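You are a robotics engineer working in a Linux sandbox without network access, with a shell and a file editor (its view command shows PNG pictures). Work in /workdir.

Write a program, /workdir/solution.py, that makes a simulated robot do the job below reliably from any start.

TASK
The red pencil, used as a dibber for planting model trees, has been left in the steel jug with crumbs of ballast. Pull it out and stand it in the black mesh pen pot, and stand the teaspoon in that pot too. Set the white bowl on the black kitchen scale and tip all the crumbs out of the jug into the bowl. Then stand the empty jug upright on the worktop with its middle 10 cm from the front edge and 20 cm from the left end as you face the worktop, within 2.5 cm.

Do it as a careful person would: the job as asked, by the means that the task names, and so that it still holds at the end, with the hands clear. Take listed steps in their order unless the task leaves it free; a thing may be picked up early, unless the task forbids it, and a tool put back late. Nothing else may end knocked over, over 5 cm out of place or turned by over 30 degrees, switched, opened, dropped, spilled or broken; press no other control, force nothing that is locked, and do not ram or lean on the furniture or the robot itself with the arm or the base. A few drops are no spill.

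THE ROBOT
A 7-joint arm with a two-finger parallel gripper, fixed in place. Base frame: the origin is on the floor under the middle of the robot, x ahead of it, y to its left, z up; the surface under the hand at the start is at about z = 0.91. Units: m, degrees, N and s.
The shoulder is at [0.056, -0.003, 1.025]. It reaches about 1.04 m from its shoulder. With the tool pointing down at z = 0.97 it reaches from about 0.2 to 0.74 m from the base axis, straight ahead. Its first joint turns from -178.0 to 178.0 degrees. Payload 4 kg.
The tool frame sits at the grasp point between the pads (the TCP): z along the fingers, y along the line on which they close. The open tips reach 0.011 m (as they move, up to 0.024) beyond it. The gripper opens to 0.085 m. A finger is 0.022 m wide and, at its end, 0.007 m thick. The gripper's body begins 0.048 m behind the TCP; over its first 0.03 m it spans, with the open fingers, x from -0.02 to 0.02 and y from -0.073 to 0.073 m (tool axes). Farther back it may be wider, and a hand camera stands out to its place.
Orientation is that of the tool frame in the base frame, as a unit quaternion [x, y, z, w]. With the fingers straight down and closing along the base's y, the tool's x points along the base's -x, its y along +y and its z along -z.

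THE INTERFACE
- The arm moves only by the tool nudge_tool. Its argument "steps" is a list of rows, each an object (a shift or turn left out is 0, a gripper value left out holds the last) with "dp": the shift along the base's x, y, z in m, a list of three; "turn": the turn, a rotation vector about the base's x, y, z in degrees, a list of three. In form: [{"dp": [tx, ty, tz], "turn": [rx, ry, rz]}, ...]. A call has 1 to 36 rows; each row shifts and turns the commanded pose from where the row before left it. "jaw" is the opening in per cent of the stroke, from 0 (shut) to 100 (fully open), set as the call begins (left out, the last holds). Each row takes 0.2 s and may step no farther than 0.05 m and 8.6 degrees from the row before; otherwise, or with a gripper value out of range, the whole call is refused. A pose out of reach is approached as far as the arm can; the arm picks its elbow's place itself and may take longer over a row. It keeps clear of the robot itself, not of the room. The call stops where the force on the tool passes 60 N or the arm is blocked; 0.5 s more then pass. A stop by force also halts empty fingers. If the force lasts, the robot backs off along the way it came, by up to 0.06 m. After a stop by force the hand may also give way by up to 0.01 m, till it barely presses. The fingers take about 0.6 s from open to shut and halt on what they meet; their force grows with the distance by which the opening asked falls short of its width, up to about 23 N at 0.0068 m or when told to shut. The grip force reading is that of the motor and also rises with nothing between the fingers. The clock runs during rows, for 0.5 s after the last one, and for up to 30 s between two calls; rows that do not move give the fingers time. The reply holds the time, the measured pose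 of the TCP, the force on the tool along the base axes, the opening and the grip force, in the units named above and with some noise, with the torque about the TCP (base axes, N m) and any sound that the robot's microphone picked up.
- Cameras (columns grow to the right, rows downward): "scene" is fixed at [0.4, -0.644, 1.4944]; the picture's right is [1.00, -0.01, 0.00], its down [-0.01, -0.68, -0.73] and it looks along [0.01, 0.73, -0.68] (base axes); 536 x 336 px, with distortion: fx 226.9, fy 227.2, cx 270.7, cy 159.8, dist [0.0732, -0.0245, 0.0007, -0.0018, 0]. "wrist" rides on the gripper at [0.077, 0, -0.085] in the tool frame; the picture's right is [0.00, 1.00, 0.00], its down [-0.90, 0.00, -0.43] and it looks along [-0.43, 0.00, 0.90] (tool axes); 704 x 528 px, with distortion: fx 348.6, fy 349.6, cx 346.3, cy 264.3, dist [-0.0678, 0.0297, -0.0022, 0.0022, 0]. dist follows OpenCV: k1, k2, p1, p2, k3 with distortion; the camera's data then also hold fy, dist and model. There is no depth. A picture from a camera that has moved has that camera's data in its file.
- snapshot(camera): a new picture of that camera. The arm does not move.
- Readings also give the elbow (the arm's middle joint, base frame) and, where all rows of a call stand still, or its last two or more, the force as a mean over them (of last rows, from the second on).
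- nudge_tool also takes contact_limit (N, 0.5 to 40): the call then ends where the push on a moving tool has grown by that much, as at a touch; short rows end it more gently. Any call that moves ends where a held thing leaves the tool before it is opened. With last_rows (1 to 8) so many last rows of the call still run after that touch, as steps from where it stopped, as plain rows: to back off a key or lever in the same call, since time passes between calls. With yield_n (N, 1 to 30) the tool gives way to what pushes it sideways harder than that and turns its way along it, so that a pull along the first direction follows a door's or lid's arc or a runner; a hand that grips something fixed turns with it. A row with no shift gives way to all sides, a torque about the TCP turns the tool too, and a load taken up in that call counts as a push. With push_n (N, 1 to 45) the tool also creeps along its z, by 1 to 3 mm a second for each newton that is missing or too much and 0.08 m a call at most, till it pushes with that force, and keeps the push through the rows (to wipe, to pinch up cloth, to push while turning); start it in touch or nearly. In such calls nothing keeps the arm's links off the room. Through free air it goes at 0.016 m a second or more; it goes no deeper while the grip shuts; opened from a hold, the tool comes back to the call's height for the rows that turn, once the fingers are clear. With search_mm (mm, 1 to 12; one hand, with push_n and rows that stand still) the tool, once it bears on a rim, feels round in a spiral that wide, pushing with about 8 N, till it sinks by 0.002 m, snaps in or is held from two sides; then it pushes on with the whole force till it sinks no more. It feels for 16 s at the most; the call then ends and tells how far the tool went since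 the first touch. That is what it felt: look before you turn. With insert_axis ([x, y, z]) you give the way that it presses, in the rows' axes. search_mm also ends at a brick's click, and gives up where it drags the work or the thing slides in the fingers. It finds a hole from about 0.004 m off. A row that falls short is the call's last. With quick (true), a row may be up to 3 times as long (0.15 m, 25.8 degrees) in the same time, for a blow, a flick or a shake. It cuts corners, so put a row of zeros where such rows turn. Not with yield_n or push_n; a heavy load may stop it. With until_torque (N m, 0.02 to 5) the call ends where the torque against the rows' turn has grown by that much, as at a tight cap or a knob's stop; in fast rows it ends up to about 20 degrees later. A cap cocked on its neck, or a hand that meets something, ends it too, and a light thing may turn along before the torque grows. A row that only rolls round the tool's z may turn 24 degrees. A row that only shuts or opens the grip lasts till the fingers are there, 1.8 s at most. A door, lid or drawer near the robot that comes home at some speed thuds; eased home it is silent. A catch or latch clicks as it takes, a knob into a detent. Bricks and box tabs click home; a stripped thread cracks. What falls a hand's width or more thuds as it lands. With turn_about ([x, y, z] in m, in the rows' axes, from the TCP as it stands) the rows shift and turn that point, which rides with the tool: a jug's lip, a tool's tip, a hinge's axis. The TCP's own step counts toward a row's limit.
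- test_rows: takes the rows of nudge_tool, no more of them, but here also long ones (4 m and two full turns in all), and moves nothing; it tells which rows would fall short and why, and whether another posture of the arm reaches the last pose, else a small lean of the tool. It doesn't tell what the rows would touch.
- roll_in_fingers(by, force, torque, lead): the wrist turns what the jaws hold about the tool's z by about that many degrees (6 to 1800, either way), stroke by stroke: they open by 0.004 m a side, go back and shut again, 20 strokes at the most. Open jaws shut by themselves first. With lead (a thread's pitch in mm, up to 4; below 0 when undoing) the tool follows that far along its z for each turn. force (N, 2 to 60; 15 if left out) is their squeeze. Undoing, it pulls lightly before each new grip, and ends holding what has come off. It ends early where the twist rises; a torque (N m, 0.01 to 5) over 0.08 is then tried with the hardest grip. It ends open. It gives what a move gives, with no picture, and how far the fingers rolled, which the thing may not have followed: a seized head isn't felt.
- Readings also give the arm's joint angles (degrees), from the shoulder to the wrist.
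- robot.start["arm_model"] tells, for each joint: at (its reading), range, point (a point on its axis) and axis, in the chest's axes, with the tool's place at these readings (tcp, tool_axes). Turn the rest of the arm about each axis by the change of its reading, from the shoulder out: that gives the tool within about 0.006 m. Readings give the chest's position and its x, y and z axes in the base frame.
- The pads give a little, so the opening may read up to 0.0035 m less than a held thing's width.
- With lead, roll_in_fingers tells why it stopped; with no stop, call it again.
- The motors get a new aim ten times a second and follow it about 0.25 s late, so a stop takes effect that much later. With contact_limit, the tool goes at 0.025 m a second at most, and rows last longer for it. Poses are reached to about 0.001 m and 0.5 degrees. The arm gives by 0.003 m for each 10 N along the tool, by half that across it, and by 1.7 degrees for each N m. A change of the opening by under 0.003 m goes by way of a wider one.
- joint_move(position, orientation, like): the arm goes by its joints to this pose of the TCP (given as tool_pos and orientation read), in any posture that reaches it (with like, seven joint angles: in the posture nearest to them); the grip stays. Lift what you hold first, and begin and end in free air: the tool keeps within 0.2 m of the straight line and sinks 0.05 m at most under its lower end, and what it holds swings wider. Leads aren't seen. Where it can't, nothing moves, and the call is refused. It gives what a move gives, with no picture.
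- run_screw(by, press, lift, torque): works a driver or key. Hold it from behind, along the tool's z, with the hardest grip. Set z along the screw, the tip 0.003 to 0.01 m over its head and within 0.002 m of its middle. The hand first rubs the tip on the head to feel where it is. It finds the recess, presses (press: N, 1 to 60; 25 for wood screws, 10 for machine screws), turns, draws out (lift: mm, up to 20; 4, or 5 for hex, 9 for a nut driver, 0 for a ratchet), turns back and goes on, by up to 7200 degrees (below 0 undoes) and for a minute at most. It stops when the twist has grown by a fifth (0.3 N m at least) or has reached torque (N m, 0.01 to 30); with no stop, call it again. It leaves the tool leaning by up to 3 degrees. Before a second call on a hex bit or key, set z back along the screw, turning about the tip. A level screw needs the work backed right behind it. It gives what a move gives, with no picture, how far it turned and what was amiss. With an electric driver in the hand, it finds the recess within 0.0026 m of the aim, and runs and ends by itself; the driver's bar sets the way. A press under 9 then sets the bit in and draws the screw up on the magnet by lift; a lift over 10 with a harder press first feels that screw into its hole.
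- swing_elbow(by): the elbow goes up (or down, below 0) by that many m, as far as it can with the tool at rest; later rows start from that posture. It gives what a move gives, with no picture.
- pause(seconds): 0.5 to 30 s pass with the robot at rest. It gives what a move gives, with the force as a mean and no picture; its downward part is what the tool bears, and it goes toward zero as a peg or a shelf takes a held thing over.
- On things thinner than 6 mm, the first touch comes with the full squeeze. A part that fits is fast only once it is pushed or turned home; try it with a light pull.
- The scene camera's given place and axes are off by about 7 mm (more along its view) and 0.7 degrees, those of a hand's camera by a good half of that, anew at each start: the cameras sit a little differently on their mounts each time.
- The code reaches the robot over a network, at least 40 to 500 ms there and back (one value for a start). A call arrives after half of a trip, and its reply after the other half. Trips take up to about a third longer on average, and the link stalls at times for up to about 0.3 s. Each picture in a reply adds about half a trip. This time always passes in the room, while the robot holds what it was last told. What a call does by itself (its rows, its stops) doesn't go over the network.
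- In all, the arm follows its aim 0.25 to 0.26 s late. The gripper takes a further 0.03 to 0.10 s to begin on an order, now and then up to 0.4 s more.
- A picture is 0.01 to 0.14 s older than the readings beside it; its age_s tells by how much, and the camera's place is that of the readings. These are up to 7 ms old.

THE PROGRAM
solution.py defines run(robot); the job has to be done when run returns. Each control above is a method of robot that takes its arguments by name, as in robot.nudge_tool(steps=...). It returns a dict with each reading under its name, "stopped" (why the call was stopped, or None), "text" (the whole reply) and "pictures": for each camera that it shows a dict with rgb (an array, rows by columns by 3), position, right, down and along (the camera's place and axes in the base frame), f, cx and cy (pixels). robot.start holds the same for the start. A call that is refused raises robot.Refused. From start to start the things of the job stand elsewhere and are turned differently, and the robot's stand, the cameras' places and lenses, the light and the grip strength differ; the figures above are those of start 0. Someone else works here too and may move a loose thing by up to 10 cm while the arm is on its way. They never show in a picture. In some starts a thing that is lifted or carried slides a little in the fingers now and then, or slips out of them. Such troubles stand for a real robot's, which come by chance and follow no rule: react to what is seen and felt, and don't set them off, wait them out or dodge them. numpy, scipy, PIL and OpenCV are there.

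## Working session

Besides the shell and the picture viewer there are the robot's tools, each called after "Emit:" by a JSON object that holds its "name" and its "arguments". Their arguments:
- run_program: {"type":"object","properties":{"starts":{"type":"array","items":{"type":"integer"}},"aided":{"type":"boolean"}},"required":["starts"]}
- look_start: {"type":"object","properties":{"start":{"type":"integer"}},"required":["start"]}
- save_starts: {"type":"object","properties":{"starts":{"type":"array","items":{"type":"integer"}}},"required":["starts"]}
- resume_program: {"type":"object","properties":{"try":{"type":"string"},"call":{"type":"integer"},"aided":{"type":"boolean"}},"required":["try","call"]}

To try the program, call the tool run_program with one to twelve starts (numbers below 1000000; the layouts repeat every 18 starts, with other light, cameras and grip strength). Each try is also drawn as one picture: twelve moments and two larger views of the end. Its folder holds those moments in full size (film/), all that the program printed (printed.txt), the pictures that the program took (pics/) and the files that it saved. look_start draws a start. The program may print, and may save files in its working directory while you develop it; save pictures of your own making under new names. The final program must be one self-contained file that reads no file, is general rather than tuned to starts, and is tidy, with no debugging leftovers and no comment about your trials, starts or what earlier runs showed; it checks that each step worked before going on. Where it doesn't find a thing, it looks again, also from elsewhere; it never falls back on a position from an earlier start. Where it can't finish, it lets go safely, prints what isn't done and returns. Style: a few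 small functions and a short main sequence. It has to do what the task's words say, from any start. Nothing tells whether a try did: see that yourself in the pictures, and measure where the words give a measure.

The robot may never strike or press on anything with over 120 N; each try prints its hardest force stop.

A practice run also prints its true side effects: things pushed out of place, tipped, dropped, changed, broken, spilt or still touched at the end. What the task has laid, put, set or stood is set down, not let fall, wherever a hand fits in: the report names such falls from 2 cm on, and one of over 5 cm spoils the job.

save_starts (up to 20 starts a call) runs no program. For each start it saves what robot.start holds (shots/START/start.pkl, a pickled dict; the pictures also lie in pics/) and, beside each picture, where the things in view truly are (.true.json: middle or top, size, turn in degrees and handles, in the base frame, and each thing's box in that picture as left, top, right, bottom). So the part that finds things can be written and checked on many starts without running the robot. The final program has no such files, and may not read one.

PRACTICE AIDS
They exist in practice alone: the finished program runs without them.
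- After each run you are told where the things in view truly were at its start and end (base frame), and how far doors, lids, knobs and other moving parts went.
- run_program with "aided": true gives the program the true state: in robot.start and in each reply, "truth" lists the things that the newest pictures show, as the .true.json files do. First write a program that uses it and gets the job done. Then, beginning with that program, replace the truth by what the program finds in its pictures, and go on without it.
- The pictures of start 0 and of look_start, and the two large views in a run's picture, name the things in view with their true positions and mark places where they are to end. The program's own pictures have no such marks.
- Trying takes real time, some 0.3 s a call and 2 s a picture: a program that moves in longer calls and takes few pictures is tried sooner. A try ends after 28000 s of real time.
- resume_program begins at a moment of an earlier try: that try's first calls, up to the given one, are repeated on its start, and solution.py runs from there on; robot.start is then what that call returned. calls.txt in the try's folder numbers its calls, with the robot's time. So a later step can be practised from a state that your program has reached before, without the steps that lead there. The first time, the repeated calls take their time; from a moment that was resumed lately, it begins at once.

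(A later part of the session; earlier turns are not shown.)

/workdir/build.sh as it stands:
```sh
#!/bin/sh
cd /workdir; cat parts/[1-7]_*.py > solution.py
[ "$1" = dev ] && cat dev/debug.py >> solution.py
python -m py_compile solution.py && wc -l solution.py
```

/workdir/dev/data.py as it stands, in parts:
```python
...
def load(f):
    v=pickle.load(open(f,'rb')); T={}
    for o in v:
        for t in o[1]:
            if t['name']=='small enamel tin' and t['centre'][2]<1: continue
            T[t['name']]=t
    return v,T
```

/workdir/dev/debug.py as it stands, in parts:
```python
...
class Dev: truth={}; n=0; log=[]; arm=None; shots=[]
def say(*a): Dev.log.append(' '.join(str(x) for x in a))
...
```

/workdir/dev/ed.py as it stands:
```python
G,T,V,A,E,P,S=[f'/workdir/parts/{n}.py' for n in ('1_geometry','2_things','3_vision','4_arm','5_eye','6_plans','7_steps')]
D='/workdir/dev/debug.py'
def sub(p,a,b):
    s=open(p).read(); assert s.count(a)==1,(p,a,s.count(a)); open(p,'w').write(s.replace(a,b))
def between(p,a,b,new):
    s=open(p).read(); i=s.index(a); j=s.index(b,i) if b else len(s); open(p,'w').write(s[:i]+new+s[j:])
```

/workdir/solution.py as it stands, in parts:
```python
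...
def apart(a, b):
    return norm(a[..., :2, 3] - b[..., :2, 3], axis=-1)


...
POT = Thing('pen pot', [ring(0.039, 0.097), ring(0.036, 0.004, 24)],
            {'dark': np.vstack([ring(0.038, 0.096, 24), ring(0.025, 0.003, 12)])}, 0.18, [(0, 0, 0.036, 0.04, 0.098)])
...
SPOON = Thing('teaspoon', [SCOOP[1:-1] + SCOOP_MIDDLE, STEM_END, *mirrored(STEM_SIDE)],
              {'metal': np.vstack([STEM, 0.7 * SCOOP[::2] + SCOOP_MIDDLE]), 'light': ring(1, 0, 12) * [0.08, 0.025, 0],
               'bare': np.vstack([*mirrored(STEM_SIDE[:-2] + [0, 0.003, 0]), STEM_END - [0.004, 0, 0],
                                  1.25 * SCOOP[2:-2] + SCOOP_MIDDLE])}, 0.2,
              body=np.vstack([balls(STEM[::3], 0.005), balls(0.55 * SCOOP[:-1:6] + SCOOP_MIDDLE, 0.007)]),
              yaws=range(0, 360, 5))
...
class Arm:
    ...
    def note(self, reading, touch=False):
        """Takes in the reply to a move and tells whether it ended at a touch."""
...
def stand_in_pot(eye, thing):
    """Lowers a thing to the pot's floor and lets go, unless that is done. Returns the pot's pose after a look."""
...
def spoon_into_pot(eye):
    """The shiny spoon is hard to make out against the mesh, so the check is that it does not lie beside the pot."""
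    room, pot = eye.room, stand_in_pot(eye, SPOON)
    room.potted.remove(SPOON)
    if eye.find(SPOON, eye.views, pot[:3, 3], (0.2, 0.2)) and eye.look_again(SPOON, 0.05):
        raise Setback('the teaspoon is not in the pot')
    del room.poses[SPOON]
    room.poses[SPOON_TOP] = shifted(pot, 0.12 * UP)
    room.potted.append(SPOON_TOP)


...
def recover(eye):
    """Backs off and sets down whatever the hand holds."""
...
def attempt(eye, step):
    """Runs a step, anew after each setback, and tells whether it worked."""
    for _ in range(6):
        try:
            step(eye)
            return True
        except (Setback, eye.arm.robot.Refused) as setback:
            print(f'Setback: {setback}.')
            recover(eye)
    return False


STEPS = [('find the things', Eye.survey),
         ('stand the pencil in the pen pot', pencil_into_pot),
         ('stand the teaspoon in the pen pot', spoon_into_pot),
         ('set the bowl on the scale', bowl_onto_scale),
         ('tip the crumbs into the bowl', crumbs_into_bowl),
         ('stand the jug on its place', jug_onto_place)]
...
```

View /tmp/a.png

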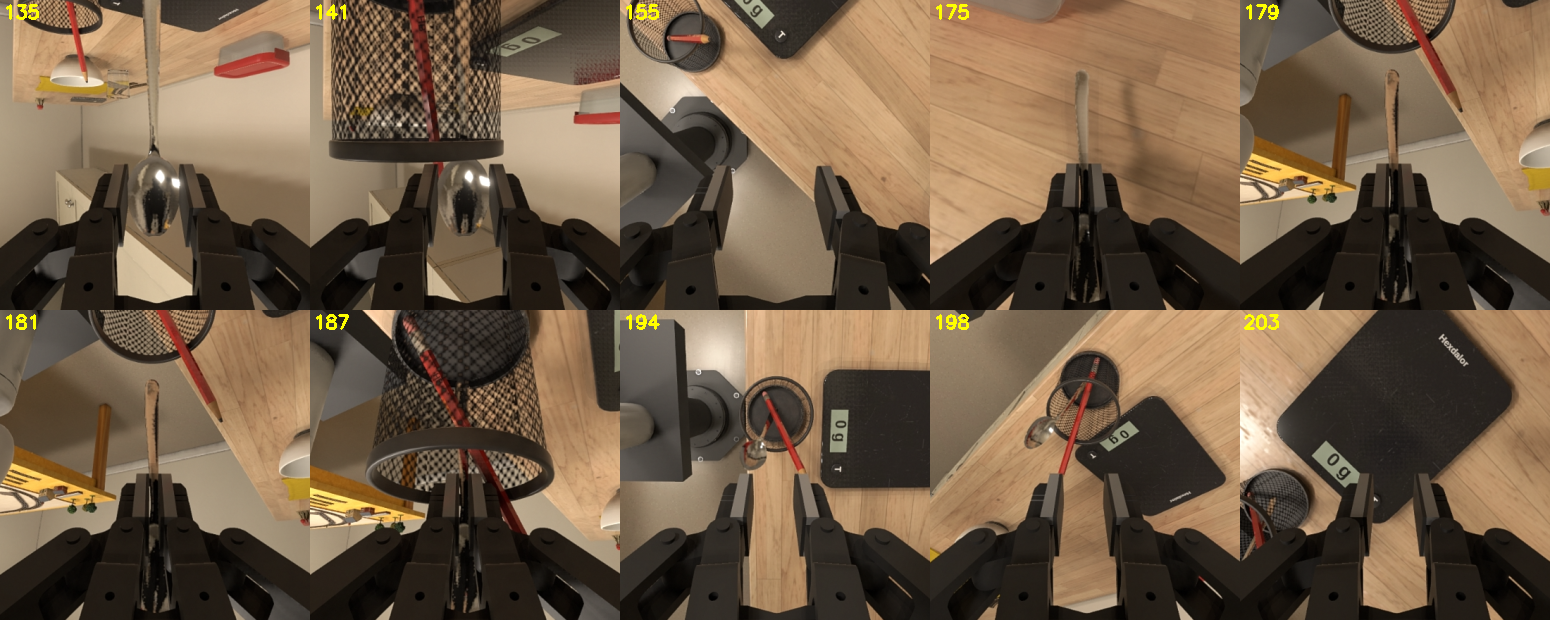

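```bash
cd /workdir/dev; python - <<'E'
import numpy as np,cv2,glob
ims=[]
for s in (216,211):
    fs=sorted(glob.glob(f'/workdir/runs/042_start{s}/pics/*_wrist.png'))[10:26]
    for f in fs:
        im=cv2.imread(f); im=cv2.resize(im[0:500,100:600],(195,195),interpolation=cv2.INTER_AREA); cv2.putText(im,f'{s}:'+f.split('/')[-1][:3],(3,16),0,0.5,(0,255,255),2); ims.append(im)
cv2.imwrite('/tmp/a.png',np.vstack([np.hstack(ims[i:i+8]) for i in range(0,32,8)]))
E
sed -n 44,62p ../runs/042_start216/calls.txt | tr '\n' ';'
```

```text
44 120.7 s nudge_tool;45 123.5 s nudge_tool;46 124.6 s nudge_tool;47 126.2 s nudge_tool;48 128.1 s nudge_tool;49 130.2 s nudge_tool;50 135.0 s joint_move;51 136.5 s pause;52 137.0 s snapshot;53 141.5 s joint_move;54 144.8 s joint_move;55 146.3 s pause;56 146.7 s snapshot;57 151.3 s joint_move;58 155.1 s joint_move;59 156.6 s pause;60 157.0 s snapshot;61 163.1 s joint_move;62 165.7 s joint_move;
```

View /tmp/a.png

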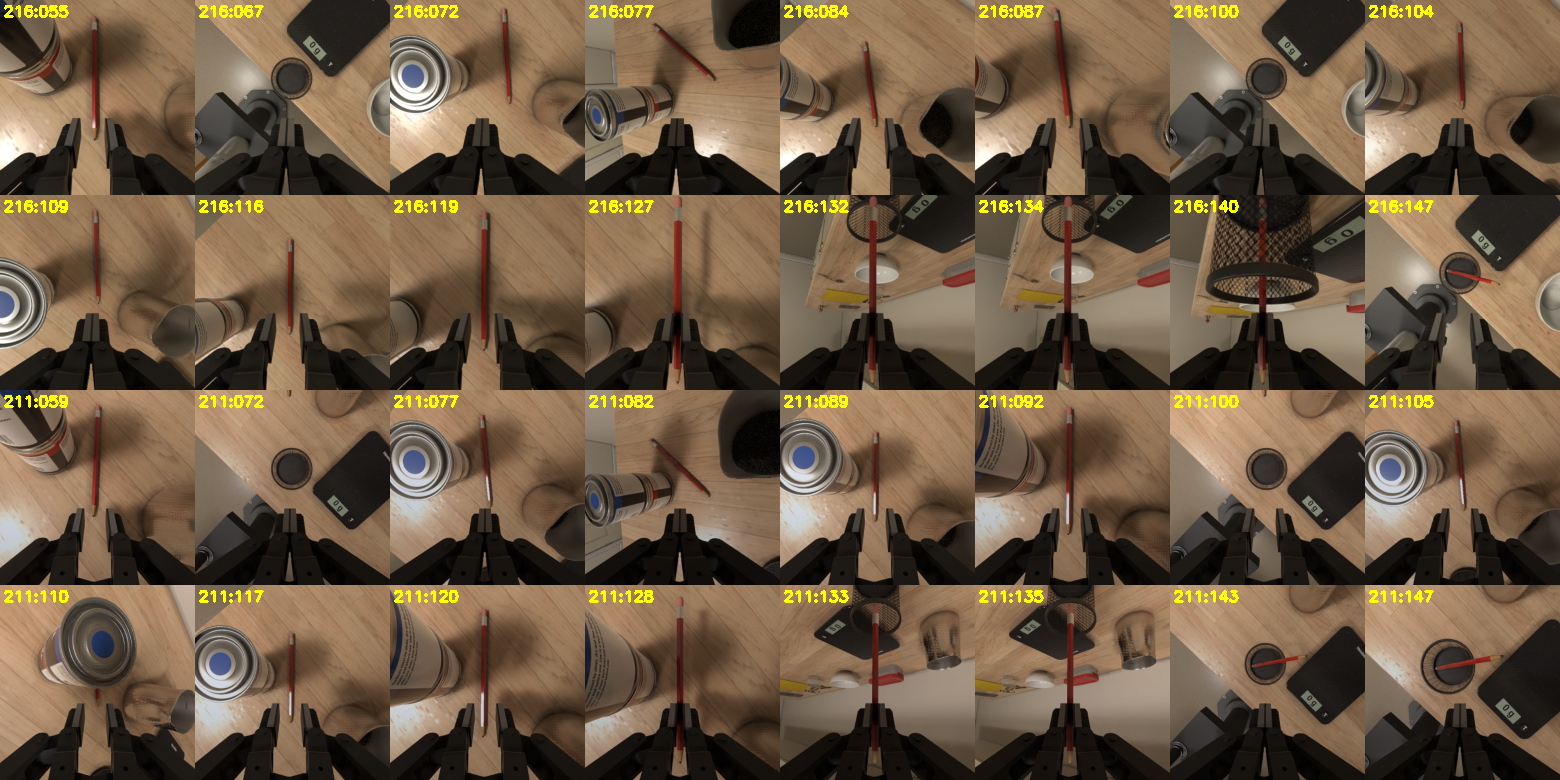

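```bash
cd /workdir; for f in runs/0{2[4-9],3[0-9],40}_*/log.txt; do grep -B3 "SETBACK.*slipped" $f | awk -v f=$(basename $(dirname $f)) '/SETBACK/{print f": "$4" | after: "p2" / "p1} {p2=p1; p1=$1" "$3}'; done; cd dev; python - <<'E'
import numpy as np,cv2,glob
ims=[]
for s,a,b in ((207,17,33),(211,25,41)):
    for f in sorted(glob.glob(f'/workdir/runs/04[12]_start{s}/pics/*_wrist.png'))[a:b]:
        im=cv2.imread(f); im=cv2.resize(im[0:500,100:600],(180,180),interpolation=cv2.INTER_AREA); cv2.putText(im,f'{s}:'+f.split('/')[-1][:3],(3,16),0,0.5,(0,255,255),2); ims.append(im)
cv2.imwrite('/tmp/a.png',np.vstack([np.hstack(ims[i:i+8]) for i in range(0,32,8)]))
E
```

```text
024_start6: jug | after: load jug / stop joint_move
025_start15: jug | after: load jug / stop joint_move
032_start8: pencil | after: load pencil / stop joint_move
032_start8: jug | after: track bowl / stop nudge_tool
035_start2: pencil | after: touch 0.3 / jaw 0
036_start43: pencil | after: load pencil / stop joint_move
037_start39: teaspoon | after: load teaspoon / stop joint_move
037_start39: jug | after: track jug / jaw 0
037_start49: pencil | after: load pencil / stop joint_move
037_start53: jug | after: load jug / stop joint_move
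038_start61: pencil | after: held pencil / track pen
```

View /tmp/a.png

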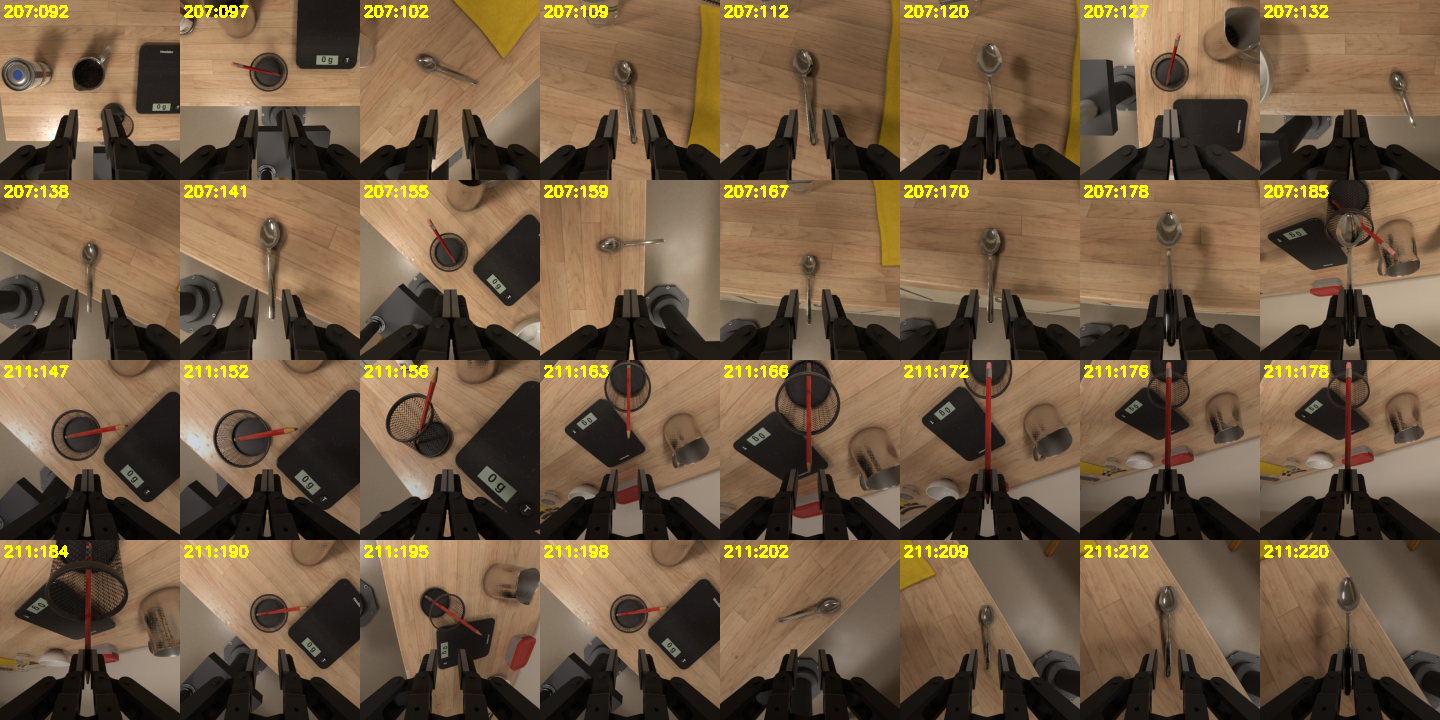

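```bash
cd /workdir/dev; cat > e8.py <<'EOF'
from ed import *
sub(S,'''    room, pot = eye.room, stand_in_pot(eye, SPOON)
    room.potted.remove(SPOON)
''','''    room = eye.room
    if SPOON in room.poses and SPOON not in room.potted and apart(room.poses[SPOON], room.poses[POT]) < 0.04:
        print('The teaspoon fell while it was over the pot.')
        room.potted.append(SPOON)
    pot = stand_in_pot(eye, SPOON)
    room.potted.remove(SPOON)
''')
sub(S,"    for _ in range(6):\n        try:","    for _ in range(8):\n        try:")
EOF
python e8.py; cat > drop.py <<'E'

_lu=line_up
def line_up(eye,use,*t):
    keys=_lu(eye,use,*t)
    if eye.arm.load[0] is SPOON and not hasattr(Dev,'dropped'):
        Dev.dropped=1; r=eye.arm.robot; r.nudge_tool(steps=[{}]*4,jaw=50); eye.arm.note(r.nudge_tool(steps=[{}]*4,jaw=0))
    return keys
del STEPS[4:]
E
cd ..; ./build.sh dev; cat dev/drop.py >> solution.py; python -m py_compile solution.py
```

```text
1186 solution.py
```

Emit:
{"name": "run_program", "arguments": {"starts": [4,5], "aided": true}}

```text
start 4: the program ran to its end; ended at 310 s after 164 calls; force stops 0; side effects: none; picture: runs/043_start4/film.png
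truly, at the start (base frame, m): pencil middle [0.667, 0.348, 0.914], turned -131.0 degrees; pen pot middle [0.45, 0.168, 0.959], turned 174.0 degrees; teaspoon middle [0.437, -0.441, 0.917], turned 137.0 degrees; mixing bowl middle [0.681, -0.213, 0.944], turned 63.0 degrees; kitchen scale pan top [0.616, 0.0, 0.928], turned -90.0 degrees; ballast jug middle [0.732, 0.19, 0.968], turned -40.0 degrees; hobby cupboard worktop top [0.688, -0.55, 0.91], turned -90.0 degrees; small enamel tin middle [0.62, 0.398, 1.018], turned 180.0 degrees; small enamel tin middle [0.62, 0.398, 0.946], turned 180.0 degrees; kitchen scale tare button middle [0.512, -0.055, 0.929], slid to -0.0 (shut 0.0, open 0.002); kitchen scale middle [0.598, 0.0, 0.919], turned -90.0 degrees
truly, at the end (base frame, m): pencil middle [0.466, 0.165, 0.986], turned -30.0 degrees; pen pot middle [0.45, 0.169, 0.959], turned 175.0 degrees; teaspoon middle [0.447, 0.198, 0.986], turned 39.0 degrees; mixing bowl middle [0.618, 0.002, 0.962], turned 64.0 degrees; kitchen scale pan top [0.616, 0.0, 0.928], turned -90.0 degrees; ballast jug middle [0.732, 0.19, 0.968], turned -40.0 degrees; hobby cupboard worktop top [0.688, -0.55, 0.91], turned -90.0 degrees; small enamel tin middle [0.62, 0.398, 1.018], turned 180.0 degrees; small enamel tin middle [0.62, 0.398, 0.946], turned 180.0 degrees; kitchen scale middle [0.598, 0.0, 0.919], turned -90.0 degrees; kitchen scale tare button middle [0.512, -0.055, 0.929], slid to -0.0 (shut 0.0, open 0.002); lid middle [0.868, -0.1, 0.969], turned -90.0 degrees
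truly, parts that move: kitchen scale tare button slides from 0 (shut) to 2 (open) mm: -0 at the start, -0 to -0 on the way, -0 at the end
Setback: the teaspoon slipped out of the fingers.
The teaspoon fell while it was over the pot.
All done.
calls 164 real 290s cpu 76s

start 5: the program ran to its end; ended at 399 s after 165 calls; force stops 0; side effects: none; picture: runs/043_start5/film.png
truly, at the start (base frame, m): pencil middle [0.667, 0.299, 0.914], turned -131.0 degrees; pen pot middle [0.421, 0.126, 0.959], turned -57.0 degrees; teaspoon middle [0.51, -0.638, 0.917], turned 60.0 degrees; mixing bowl middle [0.607, -0.317, 0.944], turned -165.0 degrees; kitchen scale pan top [0.616, -0.05, 0.928], turned -90.0 degrees; ballast jug middle [0.723, 0.148, 0.968], turned -40.0 degrees; hobby cupboard worktop top [0.688, -0.6, 0.91], turned -90.0 degrees; kitchen scale tare button middle [0.512, -0.105, 0.929], slid to -0.0 (shut 0.0, open 0.002); kitchen scale middle [0.598, -0.05, 0.919], turned -90.0 degrees
truly, at the end (base frame, m): pencil middle [0.438, 0.126, 0.986], turned -23.0 degrees; pen pot middle [0.421, 0.127, 0.959], turned -58.0 degrees; teaspoon middle [0.428, 0.145, 0.992], turned 75.0 degrees; mixing bowl middle [0.619, -0.05, 0.962], turned -146.0 degrees; kitchen scale pan top [0.616, -0.05, 0.928], turned -90.0 degrees; ballast jug middle [0.723, 0.148, 0.968], turned -40.0 degrees; kitchen scale middle [0.598, -0.05, 0.919], turned -90.0 degrees; kitchen scale tare button middle [0.512, -0.105, 0.929], slid to -0.0 (shut 0.0, open 0.002); lid middle [0.868, -0.15, 0.969], turned -90.0 degrees; spares box middle [0.868, -0.15, 0.94], turned -90.0 degrees; small enamel tin middle [0.62, 0.348, 1.018], turned -180.0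 degrees; top left hobby cupboard drawer middle [0.625, 0.171, 0.778], slid to 0.0 (shut 0.0, open 0.475)
truly, parts that move: kitchen scale tare button slides from 0 (shut) to 2 (open) mm: -0 at the start, -0 to -0 on the way, -0 at the end; top left hobby cupboard drawer slides from 0 (shut) to 475 (open) mm: 0 at the start, 0 to 0 on the way, 0 at the end; second left hobby cupboard drawer slides from 0 (shut) to 475 (open) mm: 0 at the start, 0 to 0 on the way, 0 at the end
Setback: the teaspoon slipped out of the fingers.
The teaspoon fell while it was over the pot.
All done.
calls 165 real 335s cpu 76s
```

```bash
cd /workdir; ./build.sh; diff dev/final_a.py solution.py; cp solution.py dev/final_b.py; grep -c "Dev\.\|truth" solution.py
```

```text
1125 solution.py
1032c1032,1036
<     room, pot = eye.room, stand_in_pot(eye, SPOON)
---
>     room = eye.room
>     if SPOON in room.poses and SPOON not in room.potted and apart(room.poses[SPOON], room.poses[POT]) < 0.04:
>         print('The teaspoon fell while it was over the pot.')
>         room.potted.append(SPOON)
>     pot = stand_in_pot(eye, SPOON)
1097c1101
<     for _ in range(6):
---
>     for _ in range(8):
0
```

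Emit:
{"name": "run_program", "arguments": {"starts": [900,902,903,906,908,909,910,912,913,914,915,917]}}

```text
start 900: the program ran to its end; ended at 416 s after 211 calls; force stops 0; side effects: none; picture: runs/044_start900/film.png
truly, at the start (base frame, m): pencil middle [0.667, 0.399, 0.914], turned -131.0 degrees; pen pot middle [0.419, 0.038, 0.959], turned 137.0 degrees; teaspoon middle [0.453, -0.458, 0.917], turned -18.0 degrees; mixing bowl middle [0.554, -0.187, 0.944], turned -175.0 degrees; kitchen scale pan top [0.616, 0.05, 0.928], turned -90.0 degrees; ballast jug middle [0.748, 0.25, 0.968], turned -40.0 degrees; kitchen scale tare button middle [0.512, -0.005, 0.929], slid to -0.0 (shut 0.0, open 0.002)
truly, at the end (base frame, m): pencil middle [0.427, 0.024, 0.986], turned -60.0 degrees; pen pot middle [0.419, 0.038, 0.959], turned 137.0 degrees; teaspoon middle [0.412, 0.011, 0.982], turned 121.0 degrees; mixing bowl middle [0.618, 0.047, 0.962], turned 145.0 degrees; ballast jug middle [0.489, 0.392, 0.968], turned -39.0 degrees; small enamel tin middle [0.62, 0.448, 1.018], turned -180.0 degrees; small enamel tin middle [0.62, 0.448, 0.946], turned -180.0 degrees
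truly, parts that move: kitchen scale tare button slides from 0 (shut) to 2 (open) mm: -0 at the start, -0 to -0 on the way, -0 at the end
All done.

start 902: the program ran to its end; ended at 473 s after 239 calls; force stops 0; side effects: none; picture: runs/044_start902/film.png
truly, at the start (base frame, m): pencil middle [0.617, 0.349, 0.914], turned -131.0 degrees; pen pot middle [0.498, 0.204, 0.959], turned 88.0 degrees; teaspoon middle [0.354, -0.473, 0.917], turned -103.0 degrees; mixing bowl middle [0.658, -0.359, 0.944], turned 89.0 degrees; kitchen scale pan top [0.566, 0.0, 0.928], turned -90.0 degrees; ballast jug middle [0.701, 0.196, 0.968], turned -40.0 degrees; hobby cupboard worktop top [0.638, -0.55, 0.91], turned -90.0 degrees; kitchen scale tare button middle [0.462, -0.055, 0.929], slid to -0.0 (shut 0.0, open 0.002); kitchen scale middle [0.548, 0.0, 0.919], turned -90.0 degrees
truly, at the end (base frame, m): pencil middle [0.513, 0.197, 0.985], turned -30.0 degrees; pen pot middle [0.498, 0.204, 0.959], turned 88.0 degrees; teaspoon middle [0.515, 0.23, 0.983], turned -121.0 degrees; mixing bowl middle [0.572, 0.003, 0.962], turned 112.0 degrees; ballast jug middle [0.433, 0.338, 0.968], turned -61.0 degrees; small enamel tin middle [0.57, 0.398, 1.018], turned -180.0 degrees; small enamel tin middle [0.57, 0.398, 0.946], turned -180.0 degrees; kitchen scale middle [0.548, 0.0, 0.919], turned -90.0 degrees; top left hobby cupboard drawer middle [0.575, 0.221, 0.778], slid to 0.0 (shut 0.0, open 0.475)
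truly, parts that move: kitchen scale tare button slides from 0 (shut) to 2 (open) mm: -0 at the start, -0 to -0 on the way, -0 at the end; top left hobby cupboard drawer slides from 0 (shut) to 475 (open) mm: 0 at the start, 0 to 0 on the way, 0 at the end; second left hobby cupboard drawer slides from 0 (shut) to 475 (open) mm: 0 at the start, 0 to 0 on the way, 0 at the end; left hobby cupboard cupboard door turns from 0 (shut) to 94 (open) degrees: 0 at the start, 0 to 0 on the way, 0 at the end
Setback: the arm finds no way there.
All done.

start 903: the program ran to its end; ended at 480 s after 233 calls; force stops 0; side effects: none; picture: runs/044_start903/film.png
truly, at the start (base frame, m): pencil middle [0.617, 0.349, 0.914], turned -131.0 degrees; pen pot middle [0.383, 0.2, 0.959], turned -93.0 degrees; teaspoon middle [0.519, -0.482, 0.917], turned -156.0 degrees; mixing bowl middle [0.63, -0.258, 0.944], turned 108.0 degrees; kitchen scale pan top [0.566, 0.0, 0.928], turned -90.0 degrees; ballast jug middle [0.61, 0.18, 0.968], turned -40.0 degrees; hobby cupboard worktop top [0.638, -0.55, 0.91], turned -90.0 degrees; small enamel tin middle [0.57, 0.398, 1.018], turned -180.0 degrees; small enamel tin middle [0.57, 0.398, 0.946], turned -180.0 degrees; kitchen scale tare button middle [0.462, -0.055, 0.929], slid to -0.0 (shut 0.0, open 0.002)
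truly, at the end (base frame, m): pencil middle [0.376, 0.213, 0.986], turned 102.0 degrees; pen pot middle [0.378, 0.197, 0.959], turned -96.0 degrees; teaspoon middle [0.368, 0.196, 0.974], turned 108.0 degrees; mixing bowl middle [0.568, 0.002, 0.962], turned 130.0 degrees; kitchen scale pan top [0.566, 0.0, 0.928], turned -90.0 degrees; ballast jug middle [0.425, 0.361, 0.968], turned 100.0 degrees; hobby cupboard worktop top [0.638, -0.55, 0.91], turned -90.0 degrees; small enamel tin middle [0.57, 0.398, 1.018], turned -180.0 degrees; small enamel tin middle [0.57, 0.398, 0.946], turned -180.0 degrees; kitchen scale middle [0.548, 0.0, 0.919], turned -90.0 degrees
truly, parts that move: kitchen scale tare button slides from 0 (shut) to 2 (open) mm: -0 at the start, -0 to -0 on the way, -0 at the end; top left hobby cupboard drawer slides from 0 (shut) to 475 (open) mm: 0 at the start, 0 to 0 on the way, 0 at the end; second left hobby cupboard drawer slides from 0 (shut) to 475 (open) mm: 0 at the start, 0 to 0 on the way, 0 at the end
Setback: the bowl has been moved.
All done.

start 906: the program ran to its end; ended at 407 s after 203 calls; force stops 0; side effects: none; picture: runs/044_start906/film.png
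truly, at the start (base frame, m): pencil middle [0.575, 0.29, 1.033], turned -95.0 degrees; pen pot middle [0.401, 0.174, 0.959], turned 57.0 degrees; teaspoon middle [0.389, -0.523, 0.917], turned -154.0 degrees; mixing bowl middle [0.665, -0.227, 0.944], turned 90.0 degrees; kitchen scale pan top [0.566, 0.0, 0.928], turned -90.0 degrees; ballast jug middle [0.594, 0.23, 0.968], turned -40.0 degrees; hobby cupboard worktop top [0.638, -0.55, 0.91], turned -90.0 degrees; kitchen scale tare button middle [0.462, -0.055, 0.929], slid to -0.0 (shut 0.0, open 0.002); kitchen scale middle [0.548, 0.0, 0.919], turned -90.0 degrees; small enamel tin middle [0.57, 0.398, 1.018], turned 180.0 degrees
truly, at the end (base frame, m): pencil middle [0.402, 0.189, 0.984], turned -94.0 degrees; pen pot middle [0.401, 0.174, 0.959], turned 57.0 degrees; teaspoon middle [0.416, 0.151, 0.981], turned 75.0 degrees; mixing bowl middle [0.568, 0.001, 0.962], turned 110.0 degrees; kitchen scale pan top [0.566, 0.0, 0.928], turned -90.0 degrees; ballast jug middle [0.438, 0.345, 0.968], turned -20.0 degrees; hobby cupboard worktop top [0.638, -0.55, 0.91], turned -90.0 degrees; small enamel tin middle [0.57, 0.398, 1.018], turned 180.0 degrees; small enamel tin middle [0.57, 0.398, 0.946], turned 180.0 degrees; kitchen scale middle [0.548, 0.0, 0.919], turned -90.0 degrees
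truly, parts that move: kitchen scale tare button slides from 0 (shut) to 2 (open) mm: -0 at the start, -0 to -0 on the way, -0 at the end; second left hobby cupboard drawer slides from 0 (shut) to 475 (open) mm: 0 at the start, 0 to 0 on the way, 0 at the end
All done.

start 908: the program ran to its end; ended at 522 s after 264 calls; force stops 0; side effects: none; picture: runs/044_start908/film.png
truly, at the start (base frame, m): pencil middle [0.717, 0.348, 0.914], turned -131.0 degrees; pen pot middle [0.491, 0.196, 0.959], turned 3.0 degrees; teaspoon middle [0.538, -0.391, 0.917], turned -22.0 degrees; mixing bowl middle [0.637, -0.211, 0.944], turned -66.0 degrees; kitchen scale pan top [0.666, 0.0, 0.928], turned -90.0 degrees; ballast jug middle [0.633, 0.235, 0.968], turned -40.0 degrees; hobby cupboard worktop top [0.738, -0.55, 0.91], turned -90.0 degrees; kitchen scale tare button middle [0.562, -0.055, 0.929], slid to -0.0 (shut 0.0, open 0.002); kitchen scale middle [0.648, 0.0, 0.919], turned -90.0 degrees
truly, at the end (base frame, m): pencil middle [0.503, 0.185, 0.986], turned -40.0 degrees; pen pot middle [0.491, 0.196, 0.959], turned 3.0 degrees; teaspoon middle [0.515, 0.19, 0.98], turned 114.0 degrees; mixing bowl middle [0.67, 0.001, 0.962], turned -67.0 degrees; ballast jug middle [0.533, 0.341, 0.968], turned -59.0 degrees; small enamel tin middle [0.67, 0.398, 1.018], turned 180.0 degrees; small enamel tin middle [0.67, 0.398, 0.946], turned 180.0 degrees
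truly, parts that move: kitchen scale tare button slides from 0 (shut) to 2 (open) mm: -0 at the start, -0 to -0 on the way, -0 at the end; top left hobby cupboard drawer slides from 0 (shut) to 475 (open) mm: 0 at the start, 0 to 0 on the way, 0 at the end; second left hobby cupboard drawer slides from 0 (shut) to 475 (open) mm: 0 at the start, 0 to 0 on the way, 0 at the end; left hobby cupboard cupboard door turns from 0 (shut) to 94 (open) degrees: 0 at the start, 0 to 0 on the way, 0 at the end
Setback: the pencil was hemmed in.
Setback: the bowl has been moved.
All done.

start 909: the program ran to its end; ended at 851 s after 439 calls; force stops 0; side effects: pen pot was pushed out of place; picture: runs/044_start909/film.png
truly, at the start (base frame, m): pencil middle [0.575, 0.29, 1.033], turned -102.0 degrees; pen pot middle [0.428, 0.16, 0.959], turned -23.0 degrees; teaspoon middle [0.479, -0.604, 0.917], turned 24.0 degrees; mixing bowl middle [0.426, -0.198, 0.944], turned -13.0 degrees; kitchen scale pan top [0.566, 0.0, 0.928], turned -90.0 degrees; ballast jug middle [0.587, 0.229, 0.968], turned -40.0 degrees; small enamel tin middle [0.57, 0.398, 1.018], turned 180.0 degrees
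truly, at the end (base frame, m): pencil middle [0.438, 0.226, 0.986], turned 86.0 degrees; pen pot middle [0.437, 0.209, 0.959], turned -25.0 degrees; teaspoon middle [0.453, 0.189, 0.981], turned 84.0 degrees; mixing bowl middle [0.569, -0.001, 0.962], turned 67.0 degrees; kitchen scale pan top [0.566, 0.0, 0.928], turned -90.0 degrees; ballast jug middle [0.417, 0.349, 0.968], turned 178.0 degrees; small enamel tin middle [0.57, 0.398, 1.018], turned 180.0 degrees; small enamel tin middle [0.57, 0.398, 0.946], turned 180.0 degrees; kitchen scale middle [0.548, 0.0, 0.919], turned -90.0 degrees
truly, parts that move: kitchen scale tare button slides from 0 (shut) to 2 (open) mm: -0 at the start, -0 to -0 on the way, -0 at the end
Setback: the pencil did not go down into the pot.
Setback: the pencil was not found.
Setback: the pencil was not found.
Setback: the pencil is no longer where it was.
All done.

start 910: the program ran to its end; ended at 518 s after 242 calls; force stops 0; side effects: none; picture: runs/044_start910/film.png
truly, at the start (base frame, m): pencil middle [0.634, 0.271, 0.986], turned -79.0 degrees; pen pot middle [0.444, 0.172, 0.959], turned 35.0 degrees; teaspoon middle [0.409, -0.248, 0.917], turned -100.0 degrees; mixing bowl middle [0.565, -0.197, 0.944], turned -158.0 degrees; kitchen scale pan top [0.616, 0.0, 0.928], turned -90.0 degrees; ballast jug middle [0.653, 0.253, 0.968], turned -40.0 degrees; hobby cupboard worktop top [0.688, -0.55, 0.91], turned -90.0 degrees; small enamel tin middle [0.62, 0.398, 1.018], turned 180.0 degrees
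truly, at the end (base frame, m): pencil middle [0.445, 0.187, 0.985], turned -95.0 degrees; pen pot middle [0.444, 0.172, 0.959], turned 35.0 degrees; teaspoon middle [0.46, 0.149, 0.982], turned 85.0 degrees; mixing bowl middle [0.621, -0.003, 0.962], turned -176.0 degrees; kitchen scale pan top [0.616, 0.0, 0.928], turned -90.0 degrees; ballast jug middle [0.486, 0.342, 0.968], turned -40.0 degrees; hobby cupboard worktop top [0.688, -0.55, 0.91], turned -90.0 degrees; small enamel tin middle [0.62, 0.398, 1.018], turned 180.0 degrees; small enamel tin middle [0.62, 0.398, 0.946], turned 180.0 degrees
truly, parts that move: kitchen scale tare button slides from 0 (shut) to 2 (open) mm: -0 at the start, -0 to -0 on the way, -0 at the end; top left hobby cupboard drawer slides from 0 (shut) to 475 (open) mm: 0 at the start, 0 to 0 on the way, 0 at the end
Setback: the jug is not on its place.
All done.

start 912: the program ran to its end; ended at 627 s after 261 calls; force stops 0; side effects: none; picture: runs/044_start912/film.png
truly, at the start (base frame, m): pencil middle [0.572, 0.34, 1.051], turned -91.0 degrees; pen pot middle [0.37, 0.028, 0.959], turned -106.0 degrees; teaspoon middle [0.477, -0.591, 0.917], turned 103.0 degrees; mixing bowl middle [0.493, -0.427, 0.944], turned -89.0 degrees; kitchen scale pan top [0.566, 0.0, 0.928], turned -90.0 degrees; ballast jug middle [0.623, 0.258, 0.968], turned -40.0 degrees; hobby cupboard worktop top [0.638, -0.55, 0.91], turned -90.0 degrees; kitchen scale tare button middle [0.462, -0.055, 0.929], slid to -0.0 (shut 0.0, open 0.002); kitchen scale middle [0.548, 0.0, 0.919], turned -90.0 degrees
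truly, at the end (base frame, m): pencil middle [0.378, 0.038, 0.986], turned 52.0 degrees; pen pot middle [0.363, 0.029, 0.959], turned -109.0 degrees; teaspoon middle [0.359, 0.034, 0.974], turned 66.0 degrees; mixing bowl middle [0.572, 0.01, 0.962], turned -48.0 degrees; kitchen scale pan top [0.566, 0.0, 0.928], turned -90.0 degrees; ballast jug middle [0.436, 0.341, 0.968], turned -41.0 degrees; hobby cupboard worktop top [0.638, -0.55, 0.91], turned -90.0 degrees; small enamel tin middle [0.57, 0.398, 1.018], turned 180.0 degrees; small enamel tin middle [0.57, 0.398, 0.946], turned 180.0 degrees; kitchen scale middle [0.548, 0.0, 0.919], turned -90.0 degrees; top left hobby cupboard drawer middle [0.575, 0.221, 0.778], slid to 0.0 (shut 0.0, open 0.475)
truly, parts that move: kitchen scale tare button slides from 0 (shut) to 2 (open) mm: -0 at the start, -0 to -0 on the way, -0 at the end; top left hobby cupboard drawer slides from 0 (shut) to 475 (open) mm: 0 at the start, 0 to 0 on the way, 0 at the end; second left hobby cupboard drawer slides from 0 (shut) to 475 (open) mm: 0 at the start, 0 to 0 on the way, 0 at the end
Setback: the teaspoon slipped out of the fingers.
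Setback: the teaspoon is no longer where it was.
All done.

start 913: the program ran to its end; ended at 545 s after 245 calls; force stops 0; side effects: none; picture: runs/044_start913/film.png
truly, at the start (base frame, m): pencil middle [0.667, 0.348, 0.914], turned -131.0 degrees; pen pot middle [0.493, 0.155, 0.959], turned 179.0 degrees; teaspoon middle [0.433, -0.513, 0.917], turned -120.0 degrees; mixing bowl middle [0.769, -0.291, 0.944], turned -99.0 degrees; kitchen scale pan top [0.616, 0.0, 0.928], turned -90.0 degrees; ballast jug middle [0.709, 0.191, 0.968], turned -40.0 degrees; hobby cupboard worktop top [0.688, -0.55, 0.91], turned -90.0 degrees; kitchen scale tare button middle [0.512, -0.055, 0.929], slid to -0.0 (shut 0.0, open 0.002)
truly, at the end (base frame, m): pencil middle [0.507, 0.148, 0.985], turned -29.0 degrees; pen pot middle [0.493, 0.155, 0.959], turned 179.0 degrees; teaspoon middle [0.513, 0.159, 0.978], turned 140.0 degrees; mixing bowl middle [0.615, 0.0, 0.962], turned -79.0 degrees; kitchen scale pan top [0.616, 0.0, 0.928], turned -90.0 degrees; ballast jug middle [0.478, 0.357, 0.968], turned 94.0 degrees; hobby cupboard worktop top [0.688, -0.55, 0.91], turned -90.0 degrees; small enamel tin middle [0.62, 0.398, 1.018], turned 180.0 degrees; small enamel tin middle [0.62, 0.398, 0.946], turned 180.0 degrees; kitchen scale middle [0.598, 0.0, 0.919], turned -90.0 degrees; kitchen scale tare button middle [0.512, -0.055, 0.929], slid to -0.0 (shut 0.0, open 0.002)
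truly, parts that move: kitchen scale tare button slides from 0 (shut) to 2 (open) mm: -0 at the start, -0 to -0 on the way, -0 at the end; top left hobby cupboard drawer slides from 0 (shut) to 475 (open) mm: 0 at the start, 0 to 0 on the way, 0 at the end; second left hobby cupboard drawer slides from 0 (shut) to 475 (open) mm: 0 at the start, 0 to 0 on the way, 0 at the end; third left hobby cupboard drawer slides from 0 (shut) to 475 (open) mm: 0 at the start, 0 to 0 on the way, 0 at the end
Setback: the pencil slipped out of the fingers.
All done.

start 914: the program ran to its end; ended at 424 s after 210 calls; force stops 0; side effects: none; picture: runs/044_start914/film.png
truly, at the start (base frame, m): pencil middle [0.667, 0.348, 0.914], turned -131.0 degrees; pen pot middle [0.523, 0.191, 0.959], turned 176.0 degrees; teaspoon middle [0.439, -0.527, 0.917], turned 63.0 degrees; mixing bowl middle [0.545, -0.264, 0.944], turned 169.0 degrees; kitchen scale pan top [0.616, 0.0, 0.928], turned -90.0 degrees; ballast jug middle [0.751, 0.24, 0.968], turned -40.0 degrees; small enamel tin middle [0.62, 0.398, 1.018], turned 180.0 degrees
truly, at the end (base frame, m): pencil middle [0.537, 0.183, 0.985], turned -33.0 degrees; pen pot middle [0.523, 0.191, 0.959], turned 176.0 degrees; teaspoon middle [0.537, 0.212, 0.982], turned 58.0 degrees; mixing bowl middle [0.619, 0.003, 0.962], turned -170.0 degrees; kitchen scale pan top [0.616, 0.0, 0.928], turned -90.0 degrees; ballast jug middle [0.486, 0.35, 0.968], turned 33.0 degrees; small enamel tin middle [0.62, 0.398, 1.018], turned 180.0 degrees; small enamel tin middle [0.62, 0.398, 0.946], turned 180.0 degrees; kitchen scale middle [0.598, 0.0, 0.919], turned -90.0 degrees; kitchen scale tare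 button middle [0.512, -0.055, 0.929], slid to -0.0 (shut 0.0, open 0.002)
truly, parts that move: kitchen scale tare button slides from 0 (shut) to 2 (open) mm: -0 at the start, -0 to -0 on the way, -0 at the end
All done.

start 915: the program ran to its end; ended at 489 s after 210 calls; force stops 0; side effects: none; picture: runs/044_start915/film.png
truly, at the start (base frame, m): pencil middle [0.617, 0.298, 0.914], turned -131.0 degrees; pen pot middle [0.371, -0.109, 0.959], turned 110.0 degrees; teaspoon middle [0.36, -0.262, 0.917], turned 86.0 degrees; mixing bowl middle [0.531, -0.392, 0.944], turned 83.0 degrees; kitchen scale pan top [0.566, -0.05, 0.928], turned -90.0 degrees; ballast jug middle [0.612, 0.132, 0.968], turned -40.0 degrees; hobby cupboard worktop top [0.638, -0.6, 0.91], turned -90.0 degrees; kitchen scale tare button middle [0.462, -0.105, 0.929], slid to -0.0 (shut 0.0, open 0.002); kitchen scale middle [0.548, -0.05, 0.919], turned -90.0 degrees; small enamel tin middle [0.57, 0.348, 1.018], turned 180.0 degrees
truly, at the end (base frame, m): pencil middle [0.377, -0.124, 0.985], turned -69.0 degrees; pen pot middle [0.371, -0.109, 0.959], turned 110.0 degrees; teaspoon middle [0.364, -0.135, 0.981], turned 120.0 degrees; mixing bowl middle [0.567, -0.05, 0.962], turned 104.0 degrees; kitchen scale pan top [0.566, -0.05, 0.928], turned -90.0 degrees; ballast jug middle [0.435, 0.292, 0.968], turned -39.0 degrees; hobby cupboard worktop top [0.638, -0.6, 0.91], turned -90.0 degrees; small enamel tin middle [0.57, 0.348, 1.018], turned 180.0 degrees; small enamel tin middle [0.57, 0.348, 0.946], turned 180.0 degrees
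truly, parts that move: kitchen scale tare button slides from 0 (shut) to 2 (open) mm: -0 at the start, -0 to -0 on the way, -0 at the end; left hobby cupboard cupboard door turns from 0 (shut) to 94 (open) degrees: 0 at the start, 0 to 0 on the way, 0 at the end; top left hobby cupboard drawer slides from 0 (shut) to 475 (open) mm: 0 at the start, 0 to 0 on the way, 0 at the end
All done.

start 917: the program ran to its end; ended at 426 s after 212 calls; force stops 0; side effects: none; picture: runs/044_start917/film.png
truly, at the start (base frame, m): pencil middle [0.571, 0.244, 1.032], turned -109.0 degrees; pen pot middle [0.391, 0.104, 0.959], turned -126.0 degrees; teaspoon middle [0.462, -0.498, 0.917], turned 56.0 degrees; mixing bowl middle [0.501, -0.256, 0.944], turned 74.0 degrees; kitchen scale pan top [0.566, -0.05, 0.928], turned -90.0 degrees; ballast jug middle [0.574, 0.191, 0.968], turned -40.0 degrees; hobby cupboard worktop top [0.638, -0.6, 0.91], turned -90.0 degrees; kitchen scale tare button middle [0.462, -0.105, 0.929], slid to -0.0 (shut 0.0, open 0.002); kitchen scale middle [0.548, -0.05, 0.919], turned -90.0 degrees
truly, at the end (base frame, m): pencil middle [0.389, 0.118, 0.985], turned -101.0 degrees; pen pot middle [0.385, 0.104, 0.959], turned -129.0 degrees; teaspoon middle [0.372, 0.108, 0.975], turned 86.0 degrees; mixing bowl middle [0.569, -0.05, 0.962], turned 94.0 degrees; ballast jug middle [0.438, 0.292, 0.968], turned -40.0 degrees; small enamel tin middle [0.57, 0.348, 1.018], turned 180.0 degrees; small enamel tin middle [0.57, 0.348, 0.946], turned 180.0 degrees; kitchen scale middle [0.548, -0.05, 0.919], turned -90.0 degrees
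truly, parts that move: kitchen scale tare button slides from 0 (shut) to 2 (open) mm: -0 at the start, -0 to -0 on the way, -0 at the end; second left hobby cupboard drawer slides from 0 (shut) to 475 (open) mm: 0 at the start, 0 to 0 on the way, 0 at the end; left hobby cupboard cupboard door turns from 0 (shut) to 94 (open) degrees: 0 at the start, 0 to 0 on the way, 0 at the end
All done.
```

```bash
cd /workdir/dev; cat > seq.py <<'E'
import numpy as np,cv2,glob,sys
run,a,b=sys.argv[1],int(sys.argv[2]),int(sys.argv[3]); w=int(sys.argv[4]) if len(sys.argv)>4 else 4
ims=[]
for f in sorted(glob.glob(f'/workdir/runs/{run}/pics/*_wrist.png'))[a:b]:
    im=cv2.resize(cv2.imread(f),(1500//w,1125//w),interpolation=cv2.INTER_AREA); cv2.putText(im,f.split('/')[-1][:3],(3,16),0,0.55,(0,255,255),2); ims.append(im)
while len(ims)%w: ims.append(np.zeros_like(ims[0]))
cv2.imwrite('/tmp/a.png',np.vstack([np.hstack(ims[i:i+w]) for i in range(0,len(ims),w)]))
E
python seq.py 044_start909 6 21 5
```

```text
(no output)
```

View /tmp/a.png

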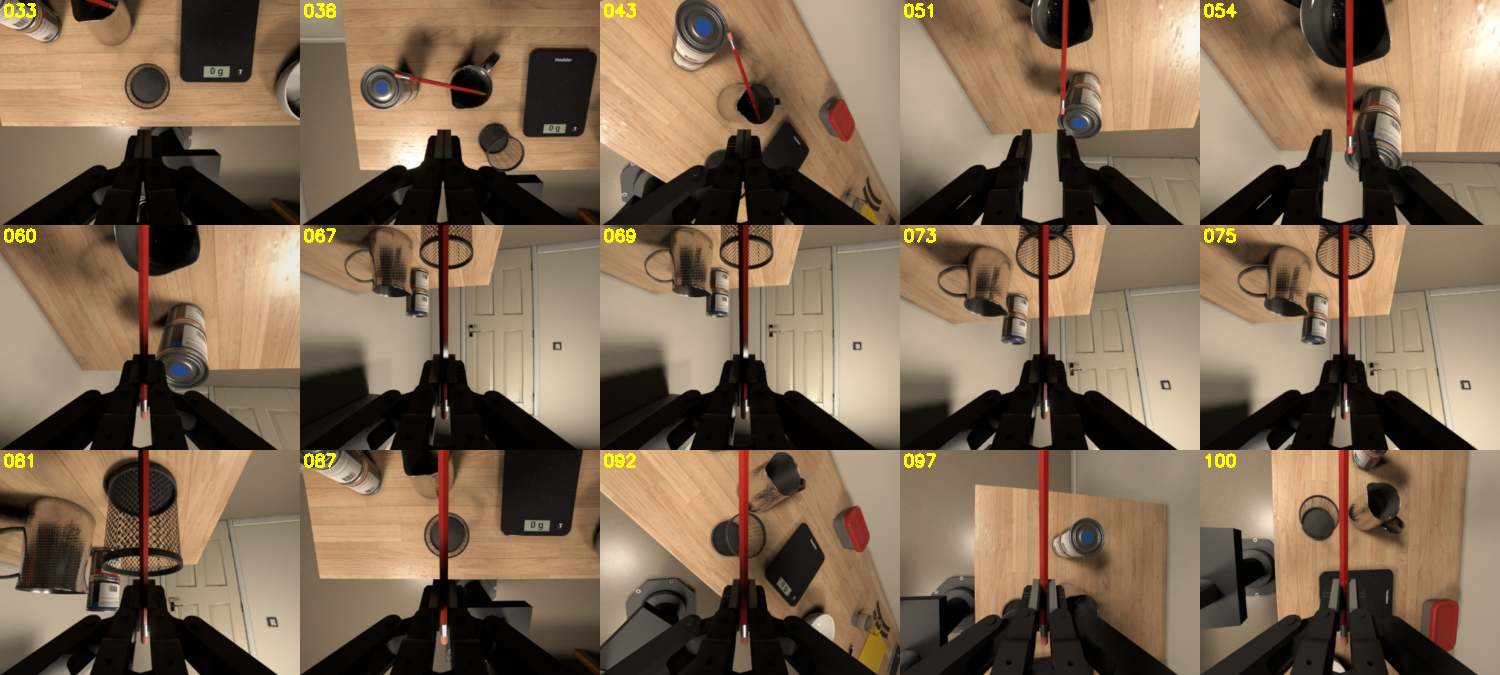

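```bash
cd /workdir; ./build.sh dev; cat >> solution.py <<'E'

def attempt(eye, step):
    try: step(eye); return True
    except Setback as e: print(e); recover(eye); say('recovered', bool(eye.arm.load)); return False
del STEPS[2:]
E
```

```text
1186 solution.py
```

Emit:
{"name": "run_program", "arguments": {"starts": [909], "aided": true}}

```text
start 909: the program ran to its end; ended at 145 s after 72 calls; force stops 0; side effects: none; picture: runs/045_start909/film.png
truly, at the start (base frame, m): pencil middle [0.575, 0.29, 1.033], turned -102.0 degrees; pen pot middle [0.428, 0.16, 0.959], turned -23.0 degrees; teaspoon middle [0.479, -0.604, 0.917], turned 24.0 degrees; mixing bowl middle [0.426, -0.198, 0.944], turned -13.0 degrees; kitchen scale pan top [0.566, 0.0, 0.928], turned -90.0 degrees; ballast jug middle [0.587, 0.229, 0.968], turned -40.0 degrees; small enamel tin middle [0.57, 0.398, 1.018], turned 180.0 degrees
truly, at the end (base frame, m): pencil middle [0.431, 0.175, 0.985], turned -101.0 degrees; pen pot middle [0.428, 0.16, 0.959], turned -23.0 degrees; mixing bowl middle [0.426, -0.198, 0.944], turned -13.0 degrees; kitchen scale pan top [0.566, 0.0, 0.928], turned -90.0 degrees; ballast jug middle [0.587, 0.229, 0.968], turned -40.0 degrees; small enamel tin middle [0.57, 0.398, 1.018], turned 180.0 degrees; small enamel tin middle [0.57, 0.398, 0.946], turned 180.0 degrees; kitchen scale middle [0.548, 0.0, 0.919], turned -90.0 degrees; kitchen scale tare button middle [0.462, -0.055, 0.929], slid to -0.0 (shut 0.0, open 0.002)
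truly, parts that move: kitchen scale tare button slides from 0 (shut) to 2 (open) mm: -0 at the start, -0 to -0 on the way, -0 at the end
All done.
calls 72 real 159s cpu 40s
```

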